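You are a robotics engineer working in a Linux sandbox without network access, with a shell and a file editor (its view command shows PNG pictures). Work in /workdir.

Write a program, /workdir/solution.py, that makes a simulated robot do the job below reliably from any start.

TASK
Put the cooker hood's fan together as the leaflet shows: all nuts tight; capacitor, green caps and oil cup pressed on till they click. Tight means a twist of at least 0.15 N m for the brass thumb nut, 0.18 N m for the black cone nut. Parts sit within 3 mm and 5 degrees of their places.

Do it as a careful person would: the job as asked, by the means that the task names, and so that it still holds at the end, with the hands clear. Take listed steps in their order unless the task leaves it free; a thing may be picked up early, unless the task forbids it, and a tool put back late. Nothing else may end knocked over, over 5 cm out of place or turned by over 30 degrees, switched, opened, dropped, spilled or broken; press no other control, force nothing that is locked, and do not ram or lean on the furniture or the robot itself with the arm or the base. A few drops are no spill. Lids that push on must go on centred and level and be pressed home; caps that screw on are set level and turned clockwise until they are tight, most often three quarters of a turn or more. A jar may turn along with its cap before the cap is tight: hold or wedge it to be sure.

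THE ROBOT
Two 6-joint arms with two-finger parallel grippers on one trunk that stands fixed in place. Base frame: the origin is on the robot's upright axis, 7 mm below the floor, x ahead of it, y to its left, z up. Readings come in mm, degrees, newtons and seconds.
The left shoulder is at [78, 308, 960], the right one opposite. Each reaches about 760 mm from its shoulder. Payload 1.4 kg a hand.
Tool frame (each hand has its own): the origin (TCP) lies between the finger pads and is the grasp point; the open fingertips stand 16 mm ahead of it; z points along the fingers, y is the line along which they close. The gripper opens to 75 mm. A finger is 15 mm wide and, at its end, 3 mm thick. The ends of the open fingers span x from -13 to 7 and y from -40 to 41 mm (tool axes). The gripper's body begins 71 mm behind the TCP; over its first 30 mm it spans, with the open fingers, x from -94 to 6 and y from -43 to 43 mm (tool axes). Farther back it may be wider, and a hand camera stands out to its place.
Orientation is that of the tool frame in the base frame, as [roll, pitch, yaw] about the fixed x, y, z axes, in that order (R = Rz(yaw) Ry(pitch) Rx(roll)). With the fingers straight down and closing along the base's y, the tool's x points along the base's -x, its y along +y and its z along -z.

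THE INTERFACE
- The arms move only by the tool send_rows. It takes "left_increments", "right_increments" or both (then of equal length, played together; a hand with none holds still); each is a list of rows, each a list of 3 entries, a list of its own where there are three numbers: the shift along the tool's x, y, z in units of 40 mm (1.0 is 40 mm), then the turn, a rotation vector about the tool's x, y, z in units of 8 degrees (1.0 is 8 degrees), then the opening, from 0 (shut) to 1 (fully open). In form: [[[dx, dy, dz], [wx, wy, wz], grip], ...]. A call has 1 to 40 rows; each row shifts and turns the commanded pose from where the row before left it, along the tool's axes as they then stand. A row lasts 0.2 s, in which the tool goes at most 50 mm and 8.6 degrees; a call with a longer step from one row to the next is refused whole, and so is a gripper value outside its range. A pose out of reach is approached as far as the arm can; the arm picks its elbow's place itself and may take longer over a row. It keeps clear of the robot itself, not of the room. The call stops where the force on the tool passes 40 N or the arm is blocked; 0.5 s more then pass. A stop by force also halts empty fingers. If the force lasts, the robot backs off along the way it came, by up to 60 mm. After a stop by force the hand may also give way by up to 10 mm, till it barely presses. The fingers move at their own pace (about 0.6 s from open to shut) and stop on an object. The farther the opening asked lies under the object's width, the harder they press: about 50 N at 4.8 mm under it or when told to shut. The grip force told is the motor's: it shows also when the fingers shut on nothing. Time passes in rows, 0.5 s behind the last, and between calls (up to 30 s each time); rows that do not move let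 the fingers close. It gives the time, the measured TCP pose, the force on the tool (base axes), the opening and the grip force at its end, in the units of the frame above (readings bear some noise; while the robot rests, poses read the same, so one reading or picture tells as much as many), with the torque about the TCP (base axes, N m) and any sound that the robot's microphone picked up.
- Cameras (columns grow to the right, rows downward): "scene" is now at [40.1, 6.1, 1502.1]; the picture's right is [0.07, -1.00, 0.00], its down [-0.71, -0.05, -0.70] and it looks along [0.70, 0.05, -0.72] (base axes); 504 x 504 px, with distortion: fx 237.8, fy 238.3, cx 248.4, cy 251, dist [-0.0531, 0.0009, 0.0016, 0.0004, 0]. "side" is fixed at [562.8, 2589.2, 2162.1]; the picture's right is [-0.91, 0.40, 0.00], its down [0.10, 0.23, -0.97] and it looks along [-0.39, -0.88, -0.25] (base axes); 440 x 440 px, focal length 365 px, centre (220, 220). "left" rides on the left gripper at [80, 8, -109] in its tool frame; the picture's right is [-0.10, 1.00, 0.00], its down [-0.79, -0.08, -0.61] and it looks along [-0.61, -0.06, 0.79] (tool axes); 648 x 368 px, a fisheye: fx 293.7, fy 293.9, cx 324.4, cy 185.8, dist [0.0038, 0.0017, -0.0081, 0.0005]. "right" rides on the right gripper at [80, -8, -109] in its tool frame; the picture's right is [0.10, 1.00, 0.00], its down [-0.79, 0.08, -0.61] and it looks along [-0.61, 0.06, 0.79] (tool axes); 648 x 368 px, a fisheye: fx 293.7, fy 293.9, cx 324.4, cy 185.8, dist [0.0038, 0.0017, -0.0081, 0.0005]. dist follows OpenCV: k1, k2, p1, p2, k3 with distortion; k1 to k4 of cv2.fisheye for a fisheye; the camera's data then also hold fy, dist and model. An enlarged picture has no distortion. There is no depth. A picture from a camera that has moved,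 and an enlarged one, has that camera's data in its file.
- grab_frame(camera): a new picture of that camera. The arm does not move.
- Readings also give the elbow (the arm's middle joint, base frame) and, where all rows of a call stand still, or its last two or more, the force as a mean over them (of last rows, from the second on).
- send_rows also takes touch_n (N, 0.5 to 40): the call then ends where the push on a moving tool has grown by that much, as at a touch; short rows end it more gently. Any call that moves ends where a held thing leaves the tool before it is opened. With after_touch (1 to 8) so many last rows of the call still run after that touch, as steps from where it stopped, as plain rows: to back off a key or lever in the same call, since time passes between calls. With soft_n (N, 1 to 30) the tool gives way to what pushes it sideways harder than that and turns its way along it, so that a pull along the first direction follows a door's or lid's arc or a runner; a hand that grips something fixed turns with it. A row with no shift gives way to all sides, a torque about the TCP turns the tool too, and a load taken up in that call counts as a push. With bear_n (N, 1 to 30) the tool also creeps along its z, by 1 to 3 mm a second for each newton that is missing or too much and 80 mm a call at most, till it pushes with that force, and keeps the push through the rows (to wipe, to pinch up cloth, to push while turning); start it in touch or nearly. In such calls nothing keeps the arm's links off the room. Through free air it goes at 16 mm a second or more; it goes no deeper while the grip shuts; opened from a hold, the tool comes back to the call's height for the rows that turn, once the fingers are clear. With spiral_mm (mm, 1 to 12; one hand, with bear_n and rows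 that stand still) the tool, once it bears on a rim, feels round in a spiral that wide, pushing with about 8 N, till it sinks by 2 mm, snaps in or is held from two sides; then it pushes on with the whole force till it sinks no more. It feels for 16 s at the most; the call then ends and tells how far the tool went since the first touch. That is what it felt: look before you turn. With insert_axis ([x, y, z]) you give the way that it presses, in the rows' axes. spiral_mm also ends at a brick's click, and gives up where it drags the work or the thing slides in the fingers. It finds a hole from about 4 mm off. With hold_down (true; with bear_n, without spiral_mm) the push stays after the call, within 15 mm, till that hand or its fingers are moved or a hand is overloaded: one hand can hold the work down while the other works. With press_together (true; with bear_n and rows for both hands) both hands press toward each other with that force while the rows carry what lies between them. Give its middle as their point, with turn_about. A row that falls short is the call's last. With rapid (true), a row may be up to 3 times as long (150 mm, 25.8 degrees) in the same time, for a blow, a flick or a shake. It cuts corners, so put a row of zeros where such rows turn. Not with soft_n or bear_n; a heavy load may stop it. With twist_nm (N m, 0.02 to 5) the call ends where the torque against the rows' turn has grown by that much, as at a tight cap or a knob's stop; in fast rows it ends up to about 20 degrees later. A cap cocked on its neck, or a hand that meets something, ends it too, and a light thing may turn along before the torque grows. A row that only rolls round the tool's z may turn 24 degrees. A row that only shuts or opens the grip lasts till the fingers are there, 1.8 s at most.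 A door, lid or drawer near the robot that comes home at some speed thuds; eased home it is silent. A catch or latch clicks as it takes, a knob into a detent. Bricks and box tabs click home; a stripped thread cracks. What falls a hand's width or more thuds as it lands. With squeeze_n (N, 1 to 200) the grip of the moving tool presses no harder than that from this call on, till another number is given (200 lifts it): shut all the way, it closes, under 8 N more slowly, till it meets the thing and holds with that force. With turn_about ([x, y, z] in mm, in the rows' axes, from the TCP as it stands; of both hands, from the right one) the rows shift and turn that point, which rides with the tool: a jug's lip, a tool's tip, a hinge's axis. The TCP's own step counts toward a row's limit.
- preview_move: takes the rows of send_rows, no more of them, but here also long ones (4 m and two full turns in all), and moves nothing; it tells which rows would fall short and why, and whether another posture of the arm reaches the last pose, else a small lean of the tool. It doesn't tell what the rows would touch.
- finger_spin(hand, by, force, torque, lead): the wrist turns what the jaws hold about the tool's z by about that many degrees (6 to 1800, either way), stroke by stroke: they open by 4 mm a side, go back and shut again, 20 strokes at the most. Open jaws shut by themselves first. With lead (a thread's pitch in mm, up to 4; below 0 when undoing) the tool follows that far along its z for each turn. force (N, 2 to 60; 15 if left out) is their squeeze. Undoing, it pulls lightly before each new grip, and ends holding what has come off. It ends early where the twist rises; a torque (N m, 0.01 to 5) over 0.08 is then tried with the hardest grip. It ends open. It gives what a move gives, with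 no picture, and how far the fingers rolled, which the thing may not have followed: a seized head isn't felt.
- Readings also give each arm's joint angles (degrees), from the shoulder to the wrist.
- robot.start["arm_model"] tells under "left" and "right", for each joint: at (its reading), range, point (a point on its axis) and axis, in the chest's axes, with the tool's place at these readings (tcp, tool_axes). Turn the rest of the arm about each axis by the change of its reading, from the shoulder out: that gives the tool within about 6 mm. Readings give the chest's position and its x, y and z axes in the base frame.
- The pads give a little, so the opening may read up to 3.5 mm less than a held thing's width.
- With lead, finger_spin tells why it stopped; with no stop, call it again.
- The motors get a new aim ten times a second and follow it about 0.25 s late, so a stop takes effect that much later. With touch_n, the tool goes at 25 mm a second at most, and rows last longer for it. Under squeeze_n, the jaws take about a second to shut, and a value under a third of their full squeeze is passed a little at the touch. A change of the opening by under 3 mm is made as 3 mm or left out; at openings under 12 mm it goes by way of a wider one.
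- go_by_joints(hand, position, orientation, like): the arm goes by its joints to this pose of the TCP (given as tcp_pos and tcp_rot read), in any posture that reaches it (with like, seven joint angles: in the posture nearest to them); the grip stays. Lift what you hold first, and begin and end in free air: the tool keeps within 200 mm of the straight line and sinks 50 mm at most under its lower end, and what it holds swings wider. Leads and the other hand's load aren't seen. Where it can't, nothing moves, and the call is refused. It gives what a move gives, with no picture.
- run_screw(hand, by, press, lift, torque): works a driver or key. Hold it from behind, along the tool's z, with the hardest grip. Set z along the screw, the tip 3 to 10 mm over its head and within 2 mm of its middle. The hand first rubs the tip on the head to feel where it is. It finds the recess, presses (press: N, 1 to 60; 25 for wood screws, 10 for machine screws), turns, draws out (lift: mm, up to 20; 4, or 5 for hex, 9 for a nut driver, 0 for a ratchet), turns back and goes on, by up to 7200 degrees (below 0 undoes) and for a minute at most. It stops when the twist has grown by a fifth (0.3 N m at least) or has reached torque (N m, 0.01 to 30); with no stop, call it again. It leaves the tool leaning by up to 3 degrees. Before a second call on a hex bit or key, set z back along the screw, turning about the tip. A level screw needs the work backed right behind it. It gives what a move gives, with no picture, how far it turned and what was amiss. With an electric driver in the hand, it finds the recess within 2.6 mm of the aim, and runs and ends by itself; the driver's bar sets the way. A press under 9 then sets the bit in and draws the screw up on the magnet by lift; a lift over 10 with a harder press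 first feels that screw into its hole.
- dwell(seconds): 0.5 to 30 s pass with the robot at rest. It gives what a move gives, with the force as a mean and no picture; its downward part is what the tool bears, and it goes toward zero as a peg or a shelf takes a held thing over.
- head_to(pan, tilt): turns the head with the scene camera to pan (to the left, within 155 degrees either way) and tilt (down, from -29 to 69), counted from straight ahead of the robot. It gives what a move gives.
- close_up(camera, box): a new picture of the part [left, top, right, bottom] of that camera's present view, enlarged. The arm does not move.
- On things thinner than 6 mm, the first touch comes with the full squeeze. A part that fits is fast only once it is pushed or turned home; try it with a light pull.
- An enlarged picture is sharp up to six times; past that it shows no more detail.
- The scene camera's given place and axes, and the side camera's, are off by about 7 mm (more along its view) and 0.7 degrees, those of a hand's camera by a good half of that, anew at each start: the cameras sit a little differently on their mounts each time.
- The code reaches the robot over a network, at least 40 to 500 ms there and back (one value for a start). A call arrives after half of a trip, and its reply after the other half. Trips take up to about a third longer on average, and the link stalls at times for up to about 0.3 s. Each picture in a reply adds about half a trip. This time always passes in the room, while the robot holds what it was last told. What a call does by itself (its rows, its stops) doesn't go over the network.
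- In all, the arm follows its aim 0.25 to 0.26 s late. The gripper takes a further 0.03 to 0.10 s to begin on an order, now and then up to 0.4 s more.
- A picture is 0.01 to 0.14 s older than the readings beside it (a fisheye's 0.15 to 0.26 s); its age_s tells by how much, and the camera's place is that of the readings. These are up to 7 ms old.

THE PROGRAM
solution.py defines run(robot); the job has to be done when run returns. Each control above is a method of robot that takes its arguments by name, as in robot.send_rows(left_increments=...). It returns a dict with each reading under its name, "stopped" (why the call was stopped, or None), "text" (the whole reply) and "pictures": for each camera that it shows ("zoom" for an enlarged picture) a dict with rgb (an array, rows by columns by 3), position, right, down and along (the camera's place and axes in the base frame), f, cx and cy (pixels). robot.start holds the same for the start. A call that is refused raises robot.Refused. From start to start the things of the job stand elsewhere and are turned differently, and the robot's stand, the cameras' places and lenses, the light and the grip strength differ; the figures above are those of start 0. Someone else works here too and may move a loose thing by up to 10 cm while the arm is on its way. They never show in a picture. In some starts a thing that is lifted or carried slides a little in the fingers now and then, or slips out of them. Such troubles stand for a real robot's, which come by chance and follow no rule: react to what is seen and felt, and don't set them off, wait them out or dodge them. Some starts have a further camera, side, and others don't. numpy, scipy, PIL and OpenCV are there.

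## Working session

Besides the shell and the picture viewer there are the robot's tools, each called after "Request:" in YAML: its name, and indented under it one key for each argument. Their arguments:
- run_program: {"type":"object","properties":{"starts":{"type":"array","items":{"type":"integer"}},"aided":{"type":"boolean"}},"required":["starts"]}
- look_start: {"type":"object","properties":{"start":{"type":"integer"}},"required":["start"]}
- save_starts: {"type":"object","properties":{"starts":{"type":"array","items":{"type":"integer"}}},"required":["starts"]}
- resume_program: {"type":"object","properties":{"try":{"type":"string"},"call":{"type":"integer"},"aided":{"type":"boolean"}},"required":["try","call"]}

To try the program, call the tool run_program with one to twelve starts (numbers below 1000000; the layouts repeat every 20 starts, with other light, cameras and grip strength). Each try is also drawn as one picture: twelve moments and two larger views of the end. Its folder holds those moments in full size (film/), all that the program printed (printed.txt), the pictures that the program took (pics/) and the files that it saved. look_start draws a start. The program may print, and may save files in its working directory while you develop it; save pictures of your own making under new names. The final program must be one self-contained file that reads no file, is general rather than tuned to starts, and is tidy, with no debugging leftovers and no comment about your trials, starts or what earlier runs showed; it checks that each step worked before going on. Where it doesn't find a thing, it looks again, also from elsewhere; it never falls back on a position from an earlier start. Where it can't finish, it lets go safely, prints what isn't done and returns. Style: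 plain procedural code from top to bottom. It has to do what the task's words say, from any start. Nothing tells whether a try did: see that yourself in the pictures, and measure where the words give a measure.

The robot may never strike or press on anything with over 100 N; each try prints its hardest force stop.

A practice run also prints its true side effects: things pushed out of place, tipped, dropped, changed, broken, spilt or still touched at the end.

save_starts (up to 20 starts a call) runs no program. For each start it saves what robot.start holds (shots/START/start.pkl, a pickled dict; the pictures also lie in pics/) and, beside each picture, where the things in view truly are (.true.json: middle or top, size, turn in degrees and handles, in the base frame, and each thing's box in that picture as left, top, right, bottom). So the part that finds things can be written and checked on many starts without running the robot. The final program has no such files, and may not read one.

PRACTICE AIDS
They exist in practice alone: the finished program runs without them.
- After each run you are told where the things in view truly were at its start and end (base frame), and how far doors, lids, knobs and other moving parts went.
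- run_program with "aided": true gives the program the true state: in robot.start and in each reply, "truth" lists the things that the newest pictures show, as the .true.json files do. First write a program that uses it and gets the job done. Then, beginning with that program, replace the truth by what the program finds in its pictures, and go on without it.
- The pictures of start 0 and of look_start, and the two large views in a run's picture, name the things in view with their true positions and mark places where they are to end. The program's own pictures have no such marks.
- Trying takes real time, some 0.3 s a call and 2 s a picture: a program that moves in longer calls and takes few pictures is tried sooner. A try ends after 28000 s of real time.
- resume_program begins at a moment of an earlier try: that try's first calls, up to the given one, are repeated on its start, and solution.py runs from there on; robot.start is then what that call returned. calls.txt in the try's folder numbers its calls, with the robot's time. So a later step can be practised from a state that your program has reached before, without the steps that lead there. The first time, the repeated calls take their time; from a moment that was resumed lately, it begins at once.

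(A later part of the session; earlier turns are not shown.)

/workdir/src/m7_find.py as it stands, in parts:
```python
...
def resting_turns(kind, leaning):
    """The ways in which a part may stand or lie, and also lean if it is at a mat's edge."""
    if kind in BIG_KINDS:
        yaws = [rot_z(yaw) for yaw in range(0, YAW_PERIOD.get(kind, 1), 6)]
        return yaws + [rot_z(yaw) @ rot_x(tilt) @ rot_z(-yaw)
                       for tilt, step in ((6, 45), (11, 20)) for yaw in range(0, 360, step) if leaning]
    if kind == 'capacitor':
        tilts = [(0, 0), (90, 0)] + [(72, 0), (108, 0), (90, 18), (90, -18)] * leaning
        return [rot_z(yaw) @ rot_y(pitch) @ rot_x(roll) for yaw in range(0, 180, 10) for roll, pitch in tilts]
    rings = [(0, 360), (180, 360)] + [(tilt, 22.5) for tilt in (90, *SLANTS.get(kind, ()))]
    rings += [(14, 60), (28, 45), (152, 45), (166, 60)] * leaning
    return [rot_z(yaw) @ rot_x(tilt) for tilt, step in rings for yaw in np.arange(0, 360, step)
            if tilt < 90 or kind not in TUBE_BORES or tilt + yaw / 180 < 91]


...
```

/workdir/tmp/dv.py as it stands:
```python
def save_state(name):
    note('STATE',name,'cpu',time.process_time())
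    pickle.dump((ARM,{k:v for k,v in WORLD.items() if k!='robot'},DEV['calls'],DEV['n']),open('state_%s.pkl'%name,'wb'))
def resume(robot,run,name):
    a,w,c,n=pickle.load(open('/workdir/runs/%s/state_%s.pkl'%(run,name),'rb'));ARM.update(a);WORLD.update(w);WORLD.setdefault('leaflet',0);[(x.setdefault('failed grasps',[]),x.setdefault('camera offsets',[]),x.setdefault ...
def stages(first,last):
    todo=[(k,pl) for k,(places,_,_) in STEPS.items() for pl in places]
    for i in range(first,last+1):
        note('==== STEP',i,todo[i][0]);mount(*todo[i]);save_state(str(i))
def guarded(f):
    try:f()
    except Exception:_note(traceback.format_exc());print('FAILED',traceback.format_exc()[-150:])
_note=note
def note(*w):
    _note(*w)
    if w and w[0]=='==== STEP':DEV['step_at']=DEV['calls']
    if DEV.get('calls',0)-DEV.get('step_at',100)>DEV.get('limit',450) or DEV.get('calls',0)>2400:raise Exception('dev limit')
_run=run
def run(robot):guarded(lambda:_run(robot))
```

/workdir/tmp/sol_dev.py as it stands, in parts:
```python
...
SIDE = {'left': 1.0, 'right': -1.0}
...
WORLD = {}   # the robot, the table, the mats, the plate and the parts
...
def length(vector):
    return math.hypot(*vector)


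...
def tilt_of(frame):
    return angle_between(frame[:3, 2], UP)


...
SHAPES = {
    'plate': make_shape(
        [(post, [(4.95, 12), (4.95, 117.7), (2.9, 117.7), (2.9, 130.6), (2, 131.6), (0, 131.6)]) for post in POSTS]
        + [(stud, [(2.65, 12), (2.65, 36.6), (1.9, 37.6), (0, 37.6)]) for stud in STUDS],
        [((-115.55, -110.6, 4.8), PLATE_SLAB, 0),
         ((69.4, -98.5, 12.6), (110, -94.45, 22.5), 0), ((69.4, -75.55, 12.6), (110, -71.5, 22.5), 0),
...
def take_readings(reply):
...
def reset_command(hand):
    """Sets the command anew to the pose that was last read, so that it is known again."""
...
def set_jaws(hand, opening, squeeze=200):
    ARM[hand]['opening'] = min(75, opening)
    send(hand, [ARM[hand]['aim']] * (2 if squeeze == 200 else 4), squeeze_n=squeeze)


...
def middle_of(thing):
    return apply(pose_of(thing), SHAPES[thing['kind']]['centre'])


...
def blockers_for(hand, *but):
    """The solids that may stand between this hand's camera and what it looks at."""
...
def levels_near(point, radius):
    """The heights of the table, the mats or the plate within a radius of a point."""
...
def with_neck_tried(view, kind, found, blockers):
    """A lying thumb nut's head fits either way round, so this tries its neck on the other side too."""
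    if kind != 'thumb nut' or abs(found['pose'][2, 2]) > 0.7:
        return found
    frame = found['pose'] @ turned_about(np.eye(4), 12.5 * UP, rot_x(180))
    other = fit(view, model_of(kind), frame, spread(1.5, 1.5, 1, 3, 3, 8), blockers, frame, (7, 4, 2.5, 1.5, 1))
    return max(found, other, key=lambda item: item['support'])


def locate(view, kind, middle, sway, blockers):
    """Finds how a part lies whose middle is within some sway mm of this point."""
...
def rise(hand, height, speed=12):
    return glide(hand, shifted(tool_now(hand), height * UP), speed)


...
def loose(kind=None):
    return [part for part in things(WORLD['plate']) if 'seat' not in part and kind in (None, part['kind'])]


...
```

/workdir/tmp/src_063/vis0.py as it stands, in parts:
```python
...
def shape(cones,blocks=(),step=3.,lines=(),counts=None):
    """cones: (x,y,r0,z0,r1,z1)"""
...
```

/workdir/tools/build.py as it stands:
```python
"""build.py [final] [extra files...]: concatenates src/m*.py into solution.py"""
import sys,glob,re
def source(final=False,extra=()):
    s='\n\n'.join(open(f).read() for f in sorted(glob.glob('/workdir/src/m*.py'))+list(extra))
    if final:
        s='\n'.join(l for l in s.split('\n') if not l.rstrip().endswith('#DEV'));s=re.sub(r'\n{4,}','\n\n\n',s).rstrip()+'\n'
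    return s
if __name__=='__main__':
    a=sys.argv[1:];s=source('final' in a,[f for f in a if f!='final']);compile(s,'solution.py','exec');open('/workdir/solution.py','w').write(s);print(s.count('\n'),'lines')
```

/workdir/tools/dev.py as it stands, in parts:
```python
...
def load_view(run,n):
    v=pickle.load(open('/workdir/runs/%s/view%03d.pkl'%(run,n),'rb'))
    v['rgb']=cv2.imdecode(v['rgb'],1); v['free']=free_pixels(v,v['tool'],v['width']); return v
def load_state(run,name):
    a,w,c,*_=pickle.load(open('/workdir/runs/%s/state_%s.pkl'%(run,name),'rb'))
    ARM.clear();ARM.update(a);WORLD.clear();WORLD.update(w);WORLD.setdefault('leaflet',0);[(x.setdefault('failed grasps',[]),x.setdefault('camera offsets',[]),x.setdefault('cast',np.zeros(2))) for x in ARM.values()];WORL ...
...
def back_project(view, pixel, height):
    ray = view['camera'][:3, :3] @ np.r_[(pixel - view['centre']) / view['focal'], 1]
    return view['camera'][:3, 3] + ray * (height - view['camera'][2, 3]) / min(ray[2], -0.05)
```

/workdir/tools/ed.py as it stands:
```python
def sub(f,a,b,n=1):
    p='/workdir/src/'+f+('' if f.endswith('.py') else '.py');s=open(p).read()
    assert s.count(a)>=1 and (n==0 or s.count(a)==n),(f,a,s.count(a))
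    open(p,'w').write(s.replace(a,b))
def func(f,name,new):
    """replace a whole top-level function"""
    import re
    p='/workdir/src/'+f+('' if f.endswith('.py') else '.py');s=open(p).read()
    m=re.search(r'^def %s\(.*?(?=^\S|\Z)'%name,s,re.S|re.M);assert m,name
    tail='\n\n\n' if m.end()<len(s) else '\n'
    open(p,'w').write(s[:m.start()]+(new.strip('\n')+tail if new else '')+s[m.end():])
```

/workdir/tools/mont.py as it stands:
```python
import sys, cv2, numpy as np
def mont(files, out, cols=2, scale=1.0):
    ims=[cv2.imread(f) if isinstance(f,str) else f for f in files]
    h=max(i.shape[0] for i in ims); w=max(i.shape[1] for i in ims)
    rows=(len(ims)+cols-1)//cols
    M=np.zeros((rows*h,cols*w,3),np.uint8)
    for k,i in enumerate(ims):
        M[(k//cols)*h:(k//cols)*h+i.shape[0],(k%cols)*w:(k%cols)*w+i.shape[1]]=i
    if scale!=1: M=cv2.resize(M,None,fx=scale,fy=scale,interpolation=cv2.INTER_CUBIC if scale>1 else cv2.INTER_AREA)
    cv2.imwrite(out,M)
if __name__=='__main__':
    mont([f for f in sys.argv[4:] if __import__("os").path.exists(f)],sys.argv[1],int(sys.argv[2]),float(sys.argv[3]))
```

```bash
cd /workdir; cat src/m3_arm.py
```

```text
# -------------------------------------------------------------- arm control

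STIFFNESS = np.array([80.0, 80, 80, 10, 10, 10])      # N m for each radian
REST_BIAS = np.array([0, -0.2, -0.3, 0, 0, 0])
PAD = np.array([0.0, 0.0, 10.0])       # the middle of the finger pads, in the tool's frame
MOST_STICTION = np.array([[2.0] * 6, [2, 1.3, 2, 2, 2, 2]])     # degrees, backward and forward
GEAR_GIVE = np.array([0.17, 0.04, 0, 0.03, 0.14, 0.11])


def take_readings(reply):
    WORLD['clock'] = reply['clock']  #DEV
    DEV['calls'] = DEV.get('calls', -1) + 1  #DEV
    for hand, arm in ARM.items():
        q = np.delete(np.array(reply[hand + '_joint angles']), 2)
        lever = jacobian(hand, q, (0, 0, 0))[:3]
        miss = reply[hand + '_tcp_pos'] - forward(hand, q)[:3, 3]
        store_joints(hand, q + np.linalg.solve(lever.T @ lever + 3 * np.eye(6), lever.T @ miss))
        arm['read'] = reply[hand + '_tcp_pos'], reply[hand + '_tcp_rot']
        arm['width'] = reply[hand + '_width']
        arm['force'] = np.array(reply[hand + '_contact_force'])
        arm['torque'] = np.array(reply[hand + '_wrist_torque'])


def drag(hand, q):
    """By how much each joint trails its command while it slides."""
    return np.array([0.42, 0.4 + 1.2 * abs(weight_on(q)[1]), 1.15, 1.3, 1.0, 0.9]) + 0.2 * np.abs(load_sag(hand, q))


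def store_joints(hand, q):
    """Keeps the joint angles, less what the gears give under the present command."""
    arm = ARM[hand]
    strain = arm.setdefault('aim', q) - q - REST_BIAS
    arm['q'] = q - GEAR_GIVE * np.clip(strain / drag(hand, q), -1, 1)


def reset_command(hand):
    """Sets the command anew to the pose that was last read, so that it is known again."""
    arm = ARM[hand]
    position, (roll, pitch, yaw) = arm['read']
    arm['command'] = pose(rot_z(yaw) @ rot_y(pitch) @ rot_x(roll), position)
    aim = inverse(hand, arm['command'])
    arm['aim'] = arm['q'] if aim is None else aim
    with contextlib.suppress(WORLD['robot'].Refused):
        take_readings(WORLD['robot'].go_by_joints(hand=hand, position=list(position), orientation=[roll, pitch, yaw]))
        return  #DEV
    note('REFUSED go_by_joints')  #DEV


def row_to(hand, aim):
    """The row that takes the command to these joint angles, in steps that the robot resolves."""
    arm, shift, turn = ARM[hand], np.zeros(3), np.zeros(3)
    if not np.array_equal(aim, arm['aim']):
        step = np.linalg.inv(arm['command']) @ forward(hand, aim)
        shift, turn = step[:3, 3].round(1), vector_of(step[:3, :3]).round(2)
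    arm['aim'], arm['command'] = aim, arm['command'] @ pose(rotation_of(turn), shift)
    return [(shift / 40).tolist(), (turn / 8).tolist(), float(arm['opening']) / 75]


def send(hand, aims, **options):
    """Plays joint commands as rows, and tells whether they all ran."""
    arm, rows = ARM[hand], []
    for aim in aims:
        step = difference(forward(hand, aim), forward(hand, arm['aim']))
        pieces = 1 + int(max(length(step[:3]) / 46, length(step[3:]) / 8.3))
        rows += [row_to(hand, between) for between in np.linspace(arm['aim'], aim, pieces + 1)[1:]]
    for first in range(0, len(rows), 40):
        reply = WORLD['robot'].send_rows(**{hand + '_increments': rows[first:first + 40]}, **options)
        take_readings(reply)
        WORLD['clicked'] |= 'click' in reply['text'] or 'snap' in reply['text']
        WORLD['stop'] = reply['stopped'] or ''  #DEV
        odd = [l for l in reply['text'].split('\n') if not l.startswith(('left_', 'right_', 'chest', 'head', 'clock', 'right joints', 'left joints'))]  #DEV
        if odd: note('REPLY', hand, odd)  #DEV
        if reply['stopped'] or 'out of reach' in reply['text']:
            reset_command(hand)
            reset_command(OTHER[hand])
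            return False
    return True


def lean(hand, q, force, point=None):
    """The extra command with which a point of the tool, by default its load's foot, pushes with this force."""
    if point is None:
        point = ARM[hand]['hold'][:3, 3] if ARM[hand]['part'] else PAD
    return jacobian(hand, q, point)[:3].T @ force * math.degrees(1) ** 2 / 1000 / STIFFNESS


def sag_per_newton(hand, q):
    return lean(hand, q, UP, apply(ARM[hand]['hold'], SHAPES[ARM[hand]['part']['kind']]['centre']))


def load_sag(hand, q):
    part = ARM[hand]['part']
    return part['weight'] * sag_per_newton(hand, q) if part and 'weight' in part else 0


def at_rest(hand, q):
    """The command that holds the joints, and the load, at q without pulling them either way."""
    return q + REST_BIAS + load_sag(hand, q)


def leading_aims(hand, path):
    """Commands that run ahead of a joint path by just what friction takes."""
    q = ARM[hand]['q']
    way = np.clip((ARM[hand]['aim'] - at_rest(hand, q)) / drag(hand, q), -1, 1)
    aims = []
    for last, q in zip([q] + list(path), path):
        way = np.clip(way + (q - last) / 0.3, -1, 1)
        aims.append(at_rest(hand, q) + way * drag(hand, q))
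    return aims


def follow(hand, path):
    aims = leading_aims(hand, path)
    done = send(hand, aims + [aims[-1], at_rest(hand, path[-1])])  #DEV
    if ARM[hand]['part'] and 'weight' in ARM[hand]['part']: note('residual', path[-1] - ARM[hand]['q'], sag_per_newton(hand, path[-1]))  #DEV
    return done  #DEV
    return send(hand, aims + [aims[-1], at_rest(hand, path[-1])])


def paced(hand, corners, speed):
    """Rows along joint-space corners, of at most speed mm and 7.8 degrees each, easing in and out."""
    dense = [corners[0]] + [q for a, b in zip(corners, corners[1:]) for q in np.linspace(a, b, 9)[1:]]
    frames = [forward(hand, q) for q in dense]
    steps = [difference(b, a) for a, b in zip(frames, frames[1:])]
    times = np.cumsum([0] + [max(length(s[:3]) / speed, length(s[3:]) / 7.8, 1e-6) for s in steps])
    count = math.ceil(times[-1] + 2)
    rates = np.minimum(np.minimum(np.arange(1, count + 1) / 2, np.arange(count, 0, -1) / 3.3 - 0.12), 1)
    moments = np.cumsum(rates) / rates.sum() * times[-1]
    return list(np.array([np.interp(moments, times, column) for column in np.array(dense).T]).T)


def straight(hand, start, goal):
    """Joint angles along a straight line, as far as the arm reaches."""
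    step = difference(goal, start)
    count = 1 + int(max(length(step[:3]) / 12, length(step[3:]) / 5))
    frames = [pose(rotation_of(step[3:] * t) @ start[:3, :3], start[:3, 3] + step[:3] * t)
              for t in np.linspace(0, 1, count + 1)[1:]]
    return list(itertools.takewhile(lambda q: q is not None, (joints_for(hand, f, -2.5) for f in frames)))


def glide(hand, goal, speed=12):
    """Moves the tool along a straight line."""
    corners = straight(hand, tool_now(hand), goal)
    return bool(corners) and follow(hand, paced(hand, [ARM[hand]['q']] + corners, speed))


def bear_along(hand, goal, force, speed):
    """Moves the tool along a straight line while it pushes with a force."""
    path = paced(hand, [ARM[hand]['q']] + straight(hand, tool_now(hand), goal), speed)
    return send(hand, [aim + lean(hand, q, force) for q, aim in zip(path, leading_aims(hand, path))])


def push(hand, *forces):
    """Lets the held part, or the fingertips, push with these forces in turn."""
    arm = ARM[hand]
    aims = [arm['aim']]
    for force in forces:
        strain = lean(hand, arm['q'], force)
        sliding = np.clip(strain, -1, 1) * (1 if abs(force[2]) > 1 else np.array([0, 0, 0, 1, 1, 1]))
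        aim = at_rest(hand, arm['q']) + strain + sliding * drag(hand, arm['q'])
        aims += list(np.linspace(aims[-1], aim, 4)[1:]) + [aim]
    return send(hand, aims[1:])


def nudge(hand, step):
    """Shifts sticking joints by fractions of a degree, with one short kick. Slew and elbow keep their command."""
    arm = ARM[hand]
    before = arm['q']
    anchor = np.clip(arm['aim'] - at_rest(hand, before), -1, 1) * (1, 0, 1, 0, 0, 0)
    if np.abs(step).max() > 1:
        aims = leading_aims(hand, [before + step * t for t in (0.5, 0.85, 1, 1)]) + [at_rest(hand, before + step)]
        send(hand, [np.where(step, aim, at_rest(hand, before) + anchor) for aim in aims])
        return
    way = np.sign(step) * (np.abs(step) > 0.04)
    which = (way > 0).astype(int), np.arange(6)
    kick = way * (drag(hand, before) + arm['stiction'][which] + 2.1 * np.abs(step))
    kick *= 38 / max(38, length(jacobian(hand, before, (0, 0, 0))[:3] @ kick))
    send(hand, [at_rest(hand, before) + anchor + kick, at_rest(hand, before + step) + anchor])
    short = np.clip(0.8 * way * (before + step - arm['q']), -0.4, 0.25)
    note('nudge', step, arm['q'] - before)  #DEV
    arm['stiction'][which] = np.clip(arm['stiction'][which] + short, -0.8, MOST_STICTION[which])


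def correction(hand, error, point, yaw_lever=0.0):
    """The step of the shoulder and the wrist joints that removes a small error."""
    weights = np.array([1, 1, 1, 0, 0, math.radians(yaw_lever)])
    joints = [1, 3, 4, 5] if yaw_lever else [1, 3, 4]
    lever = jacobian(hand, ARM[hand]['q'], point)[:, joints] * weights[:, None]
    step = np.zeros(6)
    step[joints] = np.linalg.solve(lever.T @ lever + 0.02 * np.eye(len(joints)), lever.T @ (weights * error))
    return step


def is_near(hand, goal, within):
    return length((goal - tool_now(hand))[:3, 3]) < within


def trim(hand, goal, within=1.2, tries=4):
    """Brings the TCP the last millimetres to its goal."""
    for _ in range(tries):
        if is_near(hand, goal, within):
            break
        nudge(hand, np.clip(correction(hand, difference(goal, tool_now(hand)), (0, 0, 0)), -2, 2))


def set_jaws(hand, opening, squeeze=200):
    ARM[hand]['opening'] = min(75, opening)
    send(hand, [ARM[hand]['aim']] * (2 if squeeze == 200 else 4), squeeze_n=squeeze)


def relax(hand):
    send(hand, [at_rest(hand, ARM[hand]['q'])])
```

```bash
cd /workdir; cat src/m4_paths.py
```

```text
# ------------------------------------------------------------ keeping clear

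# The gripper's body, its motor and wrist, the camera's stalk and the camera.
HAND_BOXES = np.array([[(-96, -45, -103), (8, 45, -66)], [(-79, -35, -215), (-9, 35, -101)],
                       [(-12, -15, -128), (80, 15, -112)],
                       [(78, -23, -139), (98, 23, -100)], [(69, -23, -129), (107, 23, -109)]], float)
FINGER_DEPTHS = np.array([0, 3, 8, 14, 27.6, 56, 66, 73, 87])           # back from the tip
FINGER_THICKNESS = np.array([2.3, 3, 3.9, 4.9, 7.3, 19.4, 23.6, 27, 27])
FINGER_BACK = np.array([-6.3, -8.4, -11.8, -16, -25.3, -45, -59, -93, -93])
FINGER_TIP = 16.0
HOME = np.array([-25.0, -15, 100, 75, 90, 0])
PATH_EFFORTS = ((22, 0), (8, 0), (8, 50), (4, 80), (1, 120))      # margins, and numbers of random postures
BODY_CORNERS = np.vstack([box_corners(box) for box in HAND_BOXES])
FINGER_CORNERS = np.array([(x, y, FINGER_TIP - depth)
                           for depth, thickness, back in zip(FINGER_DEPTHS, FINGER_THICKNESS, FINGER_BACK)
                           for x in (7, 0, back) for y in (0, thickness)])


def finger_corners(width, side):
    return (FINGER_CORNERS + (0, width / 2, 0)) * (1, side, 1)


def gap_to_hand(points, width):
    """Least distance from the hand to points given in the tool's frame."""
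    points = points[(np.abs(points - (5, 0, -100)) < (130, 95, 145)).all(axis=1)]
    if not len(points):
        return 25.0
    x, out, depth = points[:, 0], np.abs(points[:, 1]) - width / 2, FINGER_TIP - points[:, 2]
    fingers = np.max([-depth, x - 7, (np.interp(depth, FINGER_DEPTHS, FINGER_BACK) - x) * 0.82, -out,
                      out - np.interp(depth, FINGER_DEPTHS, FINGER_THICKNESS), depth - 87], axis=0)
    boxes = np.maximum(HAND_BOXES[:, :1] - points, points - HAND_BOXES[:, 1:]).max(axis=2)
    return min(fingers.min(), boxes.min())


def gap_to_wrist(hand, tool, points):
    """Least distance from the wrist's link and from its motor, which stands out away from the shoulder."""
    wrist = apply(tool, -WRIST_TO_TCP)
    slew = rot_z(heading(wrist - shoulder(hand)))
    x, _, z = -tool[:3, 2] @ slew
    out, aside, up = ((points[points[:, 2] > wrist[2] - 120] - wrist) @ slew @ rot_y(heading((z, x)))).T
    link = np.maximum(np.hypot(out, aside) - 38, np.abs(up - 52) - 53)
    motor = np.maximum(np.hypot(aside, up) - 33, np.abs(out - 28) - 64)
    return np.minimum(link, motor).min(initial=99)


def gap_to_robot(points):
    """Least distance to the room that the robot keeps free round its crossbar and its shoulders."""
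    x, y, z = points[:, 0], np.abs(points[:, 1]) - 300, points[:, 2]
    crossbar = np.sqrt((x + 30) ** 2 + np.maximum(y - 120, 0) ** 2 + (z - 830) ** 2).min() - 213
    return min(crossbar, np.sqrt((x - 60) ** 2 + y ** 2 + (z - 920) ** 2).min() - 110)


def slabs():
    """The flat things that a part may lie on, each as its pose and its far top corner."""
    corners = [PLATE_SLAB] + [IMPELLER_SLAB] * len(fitted('impeller'))
    return WORLD['mats'] + [(WORLD['plate']['pose'], corner) for corner in corners]


def gap_to_ground(points):
    """Least distance to table, mats and plate; from above, 2 mm closer counts as the same."""
    gap = points[:, 2].min() - WORLD['table'] + 2
    for frame, corner in slabs():
        local = apply(invert(frame), points)
        beside = (np.abs(local[:, :2]) - corner[:2]).max(axis=1)
        gap = min(gap, np.maximum(beside, local[:, 2] - corner[2] + 2).min())
    return gap


def pose_of(thing):
    """A fitted part rides with the plate."""
    return WORLD['plate']['pose'] @ thing['seat'] if 'seat' in thing else thing['pose']


def middle_of(thing):
    return apply(pose_of(thing), SHAPES[thing['kind']]['centre'])


def reach_to(hand, thing):
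    return length((middle_of(thing) - shoulder(hand))[:2])


def things(*but):
    """All known things that no hand holds."""
    left_out = [id(thing) for thing in but] + [id(arm['part']) for arm in ARM.values()]
    return [thing for thing in [WORLD['plate']] + WORLD['parts'] if id(thing) not in left_out]


def obstacles(*but, near=None):
    skins = [apply(pose_of(thing), SHAPES[thing['kind']]['skin']) for thing in things(*but)]
    points = np.vstack(skins + [WORLD['walls']])
    return points if near is None else points[np.linalg.norm(points - near, axis=1) < 270]


def clearance(hand, tool, width, points, load=None):
    """Least distance of the hand, and of its load (shape and hold), from everything."""
    local = apply(invert(tool), points)
    corners = apply(tool, np.vstack([BODY_CORNERS, finger_corners(width, 1), finger_corners(width, -1)]))
    gap = min(gap_to_hand(local, width), gap_to_wrist(hand, tool, points),
              gap_to_ground(corners), gap_to_robot(corners))
    if load:
        shape, hold = load
        x, y, z = apply(invert(hold), local).T
        around = np.max([np.hypot(x, y) - shape['girth'], -z, z - shape['height']], axis=0)
        gap = min(gap, around.min(initial=99), gap_to_ground(apply(tool @ hold, shape['skin'][::5])))
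    return gap


def load_of(hand):
    part = ARM[hand]['part']
    return part and (SHAPES[part['kind']], ARM[hand]['hold'])


def stepping_stones(hand, q):
    """Postures above and nearer than q, through which a path may go."""
    tool = tool_at(hand, q)
    outward = rot_z(-SIDE[hand] * q[0])
    stones = [np.r_[q[0], -5, 85, 60, 90, q[5] / 2], np.r_[q[0], HOME[1:]]]
    for height, back in ((30, 0), (70, 0), (120, 0), (50, 60), (130, 60), (200, 40), (200, 130)):
        for pitch in (0, 8, 16, 28, 45):
            leaning = turned_about(tool, tool[:3, 3], rotation_of(-pitch * outward[:, 1]))
            stone = joints_for(hand, shifted(leaning, height * UP - back * outward[:, 0]), 2)
            if stone is not None:
                stones.append(stone)
                break
    return stones


def find_path(hand, goal, margin, scatter):
    """The shortest clear way over stepping stones and so many random postures, as joint-space corners, or None."""
    arm = ARM[hand]
    points, load, width = obstacles(), load_of(hand), max(arm['width'], arm['opening'])
    nodes = [arm['q'], goal] + stepping_stones(hand, arm['q']) + stepping_stones(hand, goal)
    for end, size in itertools.product(nodes[:2], np.linspace(10, 90, scatter)):
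        step = WORLD['random'].normal((0, 0, 1, 0, 0, 0), (0.6, 0.6, 0.5, 0.3, 0.3, 0.4)) * size
        q = joints_for(hand, shifted(tool_at(hand, end) @ pose(rotation_of(step[3:])), step[:3]))
        if q is not None and clearance(hand, tool_at(hand, q), width, points, load) > margin:
            nodes.append(q)
    frames = [tool_at(hand, q) for q in nodes]
    ends = [(frame[:3, 3], clearance(hand, frame, width, points, load) - 1) for frame in frames[:2]]

    def span(i, j):
        step = difference(frames[i], frames[j])
        return length(step[:3]) + 2 * length(step[3:])

    def is_clear(i, j):
        for q in np.linspace(nodes[i], nodes[j], 2 + int(span(i, j) / 14))[1:]:
            tool = tool_at(hand, q)
            needed = min([margin] + [gap + 0.2 * length(tool[:3, 3] - end) for end, gap in ends])
            if clearance(hand, tool, width, points, load) < needed:
                return False
        return True

    queue, reached = [(0.0, 0.0, [0])], set()
    while queue:
        _, cost, route = heapq.heappop(queue)
        here = route[-1]
        if here in reached or (here and not is_clear(route[-2], here)):
            continue
        if here == 1:
            return [nodes[i] for i in route]
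        reached.add(here)
        for there in set(range(len(nodes))) - reached:
            total = cost + span(here, there) + 20
            heapq.heappush(queue, (total + span(there, 1), total, route + [there]))
    return None


def travel(hand, goal):
    """Takes an arm to these joint angles, clear of all things and of the other arm; tells whether it got there."""
    if goal is None or not (goal is HOME or go_home(OTHER[hand])):
        return False
    for _ in range(2):
        corners = next(filter(None, (find_path(hand, goal, *effort) for effort in PATH_EFFORTS)), None)
        if not corners:
            note('NO PATH', hand, ARM[hand]['q'], goal)  #DEV
            return False
        if follow(hand, paced(hand, corners, 40)) and is_near(hand, tool_at(hand, goal), 20):
            return True
        note('BUMP', hand, difference(tool_at(hand, goal), tool_now(hand)))  #DEV
        dropped = ARM[hand]['part'] and not is_holding(hand)
        WORLD['surprise'] = tool_now(hand)[:3, 3]
        glide(hand, shifted(tool_now(hand), (8, 0, 35)))
        if dropped or goal is not HOME:
            break
    return False


def go_home(hand):
    return np.abs(ARM[hand]['q'] - HOME).max() < 10 or travel(hand, HOME)


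def park():
    return all([go_home(hand) for hand in SIDE])
```

```bash
cd /workdir; cat > /tmp/e.py <<'EOF'
from ed import *
sub('m7_find', """    rings += [(14, 60), (28, 45), (152, 45), (166, 60)] * leaning
""", """    rings += [(14, 60), (28, 45), (50, 30), (130, 30), (152, 45), (166, 60)] * leaning
""")
EOF
cd tools; PYTHONPATH=.:$PYTHONPATH python3 /tmp/e.py; cd ..; cat > tmp/x.py <<'EOF'
def run(robot):
    def f():
        a = robot.start['clock'] < 900
        resume(robot, '063_start245' if a else '063_start265', '4' if a else '6')
        take_readings(robot.start)
        for hand in SIDE: reset_command(hand)
        set_jaws('left', 40); rise('left', 30)
        stages(*[5 if a else 7] * 2)
    guarded(f)
EOF
python3 tools/build.py tmp/dv.py tmp/x.py; sync; grep -n "tilt + yaw" -B4 src/m7_find.py
```

```text
2926 lines
116-        return [rot_z(yaw) @ rot_y(pitch) @ rot_x(roll) for yaw in range(0, 180, 10) for roll, pitch in tilts]
117-    rings = [(0, 360), (180, 360)] + [(tilt, 22.5) for tilt in (90, *SLANTS.get(kind, ()))]
118-    rings += [(14, 60), (28, 45), (50, 30), (130, 30), (152, 45), (166, 60)] * leaning
119-    return [rot_z(yaw) @ rot_x(tilt) for tilt, step in rings for yaw in np.arange(0, 360, step)
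120:            if tilt < 90 or kind not in TUBE_BORES or tilt + yaw / 180 < 91]
```

Request:
resume_program:
  try: "063_start245"
  call: 393

```text
start 245: the program ran to its end; ended at 948 s after 139 calls; force stops 0; side effects: none; picture: runs/064_start245/film.png
truly, at the start (base frame, mm): fan back plate middle [427.0, 80.0, 804.0], turned 100.0 degrees; fan motor middle [375.0, -165.0, 786.0], turned -81.0 degrees; rubber mount middle [179.0, 528.0, 745.0], turned 58.0 degrees; rubber mount middle [293.0, 225.0, 755.0], turned -69.0 degrees; rubber mount middle [275.0, 390.0, 755.0], turned 38.0 degrees; white shaft spacer middle [399.0, -352.0, 755.0], turned -63.0 degrees; fan impeller middle [547.0, -102.0, 770.0], turned -83.0 degrees; fan housing middle [444.0, 504.0, 810.0], turned 4.0 degrees; grease guard middle [663.0, -328.0, 767.0], turned -171.0 degrees; brass thumb nut middle [259.0, 539.0, 748.0], turned -57.0 degrees; brass thumb nut middle [236.0, 436.0, 758.0], turned -82.0 degrees; brass thumb nut middle [297.0, 469.0, 758.0], turned -120.0 degrees; black cone nut middle [333.0, -290.0, 764.0], turned 166.0 degrees; green push cap middle [581.0, 257.0, 747.0], turned 89.0 degrees; green push cap middle [323.0, 278.0, 758.0], turned 114.0 degrees; green push cap middle [450.0, 292.0, 758.0], turned 19.0 degrees
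truly, at the end (base frame, mm): fan back plate middle [406.0, 63.0, 804.0], turned 103.0 degrees; fan motor middle [410.0, 77.0, 800.0], turned -17.0 degrees; rubber mount middle [345.0, 49.0, 757.0], turned -147.0 degrees; rubber mount middle [424.0, 122.0, 757.0], turned 3.0 degrees; rubber mount middle [447.0, 18.0, 757.0], turned -57.0 degrees; white shaft spacer middle [399.0, -352.0, 755.0], turned -63.0 degrees; fan impeller middle [547.0, -102.0, 770.0], turned -83.0 degrees; fan housing middle [444.0, 504.0, 810.0], turned 4.0 degrees; grease guard middle [663.0, -328.0, 767.0], turned -171.0 degrees; brass thumb nut middle [259.0, 539.0, 748.0], turned -57.0 degrees; brass thumb nut middle [346.0, 50.0, 776.0], turned 63.0 degrees; brass thumb nut middle [297.0, 469.0, 758.0], turned -120.0 degrees; black cone nut middle [333.0, -290.0, 764.0], turned 166.0 degrees; green push cap middle [581.0, 257.0, 747.0], turned 89.0 degrees; green push cap middle [323.0, 278.0, 758.0], turned 114.0 degrees; green push cap middle [450.0, 292.0, 758.0], turned 19.0 degrees
```

Request:
resume_program:
  try: "063_start265"
  call: 606

```text
start 265: the program ran to its end; ended at 1476 s after 105 calls; force stops 0; side effects: none; picture: runs/065_start265/film.png
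truly, at the start (base frame, mm): fan back plate middle [427.0, 80.0, 802.0], turned 100.0 degrees; fan motor middle [375.0, -165.0, 784.0], turned -81.0 degrees; rubber mount middle [179.0, 528.0, 743.0], turned 58.0 degrees; rubber mount middle [293.0, 225.0, 753.0], turned -69.0 degrees; rubber mount middle [275.0, 390.0, 753.0], turned 38.0 degrees; white shaft spacer middle [399.0, -352.0, 753.0], turned -63.0 degrees; fan impeller middle [547.0, -102.0, 768.0], turned -83.0 degrees; fan housing middle [444.0, 504.0, 808.0], turned 4.0 degrees; grease guard middle [663.0, -328.0, 765.0], turned -171.0 degrees; brass thumb nut middle [259.0, 539.0, 746.0], turned -57.0 degrees; brass thumb nut middle [236.0, 436.0, 756.0], turned -82.0 degrees; brass thumb nut middle [297.0, 469.0, 756.0], turned -120.0 degrees; black cone nut middle [333.0, -290.0, 762.0], turned 166.0 degrees; green push cap middle [581.0, 257.0, 745.0], turned 89.0 degrees; green push cap middle [323.0, 278.0, 756.0], turned 114.0 degrees; green push cap middle [450.0, 292.0, 756.0], turned 19.0 degrees
truly, at the end (base frame, mm): fan back plate middle [406.0, 69.0, 802.0], turned 100.0 degrees; fan motor middle [411.0, 84.0, 798.0], turned -20.0 degrees; rubber mount middle [345.0, 57.0, 755.0], turned -158.0 degrees; rubber mount middle [426.0, 127.0, 755.0], turned 4.0 degrees; rubber mount middle [446.0, 21.0, 755.0], turned -88.0 degrees; white shaft spacer middle [399.0, -352.0, 753.0], turned -63.0 degrees; fan impeller middle [547.0, -102.0, 768.0], turned -83.0 degrees; fan housing middle [444.0, 504.0, 808.0], turned 4.0 degrees; grease guard middle [663.0, -328.0, 765.0], turned -171.0 degrees; brass thumb nut middle [447.0, 21.0, 774.0], turned 143.0 degrees; brass thumb nut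 middle [345.0, 57.0, 774.0], turned 163.0 degrees; brass thumb nut middle [427.0, 127.0, 774.0], turned 120.0 degrees; black cone nut middle [333.0, -290.0, 762.0], turned 166.0 degrees; green push cap middle [323.0, 278.0, 756.0], turned 114.0 degrees; brown oil cup middle [498.0, -405.0, 757.0], turned 114.0 degrees; black capacitor middle [474.0, 172.0, 767.0], turned 102.0 degrees
```

```bash
cd /workdir; for r in 064_start245 065_start265; do grep -h "inspect\|PICK\|SET DOWN\|PLAN\|LOST\|BUMP\|LANDED" runs/$r/log.txt | cut -c1-140; echo; done; cd tools; timeout 550 python3 u72.py 063_start26[2346789] 063_start27 063_start500 | tail -30
```

```text
 629    7 inspect thumb nut left 137 0.63 57.97 [ 3.64 -7.43  5.67]
 629    7 PLAN thumb nut (np.float64(39.468923550939934), 'left', (345, -36, 0), -210) {'left': np.float64(4.274722809250839), 'right': np.f
 629    7 PICK left thumb nut (345, -36, 0) [247.97 434.94 757.05]
 700   66 LANDED thumb nut 149 [ 0.33  0.64 -0.72  1.29 -0.72 -0.01] [-0.9  0.6  3.1]

1203    7 inspect thumb nut left 175 0.55 119.5 [-20.77   4.19   4.35]
1203    7 PLAN thumb nut None {'left': np.float64(5.748581236783999), 'right': np.float64(13.40251390452115)} 2.96
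1203    7 PICK left thumb nut (15, -114, 0) [283.63 478.8  764.18]
1219   16 inspect housing left 178 0.8 0.44 [-0.21  1.79  0.11]
1224   18 inspect thumb nut left 179 0.72 59.84 [-0.07 -6.32 -2.2 ]
1224   18 PLAN thumb nut (np.float64(24.750772453566768), 'left', (180, 18, 0), 75) {'left': np.float64(5.748581236783999), 'right': np.floa
1224   18 PICK left thumb nut (180, 18, 0) [285.36 456.5  753.12]
1258   43 LANDED thumb nut 188 [ 0.2   0.28  3.55 -0.16 -0.28 -0.  ] [ 0.5 -0.1  3.8]

063_start263 rubber mount 119 0.97 0.1 -> 0.47 90.0
063_start263 thumb nut 190 0.48 1.69 -> 0.63 3.0
063_start264 capacitor 54 0.82 89.1 -> 0.61 81.5
063_start269 capacitor 49 0.76 89.17 -> 0.91 90.2
063_start271 thumb nut 135 0.65 2.8 -> 0.52 0.6
063_start500 capacitor 49 0.84 89.42 -> 0.71 88.9
063_start500 thumb nut 176 0.47 0.53 -> 0.61 2.8
179 152.33439874649048 -0.002939215982472686
```

```bash
cd /workdir; cat > /tmp/e.py <<'EOF'
from ed import *
sub('m7_find', """abs(found['pose'][2, 2]) > 0.7:""", """abs(found['pose'][2, 2]) > 0.4:""")
EOF
cd tools; PYTHONPATH=.:$PYTHONPATH python3 /tmp/e.py; sync; cat > u82.py <<'EOF'
from dev import *
import dev
run,n,kind='063_start263',119,'rubber mount'
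import re
state=None
for l in open('/workdir/runs/%s/log.txt'%run):
    m=re.search(r'STATE (\d+|plate|stock) ',l)
    if m:state=m[1]
    if re.search(r'inspect %s \w+ %d '%(kind,n),l):print(l);break
load_state(run,state);v=load_view(run,n)
for h in (0,6,10):
    c=back_project(v,np.array(v['rgb'].shape[1::-1])/2,WORLD['table']+h+SHAPES[kind]['centre'][2])
    part=min(loose(kind),key=lambda p:length(middle_of(p)-c))
    r=locate(v,kind,c,5,blockers_for(v['hand'],part));print(h,c,middle_of(part),levels_near(c,15)-WORLD['table'],r['score'],tilt_of(r['pose']))
EOF
python3 u82.py
```

```text
 574  351 inspect rubber mount right 119 0.97 0.1 [-9.9  10.9   0.86]

0 [381.26  -2.69 737.1 ] [487.75 233.79 746.23] [11.4] 0.469875042765338 89.97315575257116
6 [377.78  -6.04 743.1 ] [487.75 233.79 746.23] [11.4] 0.4698750427642745 89.97315575258035
10 [375.45  -8.27 747.1 ] [487.75 233.79 746.23] [11.4] 0.469875042765338 89.97315575257116
```

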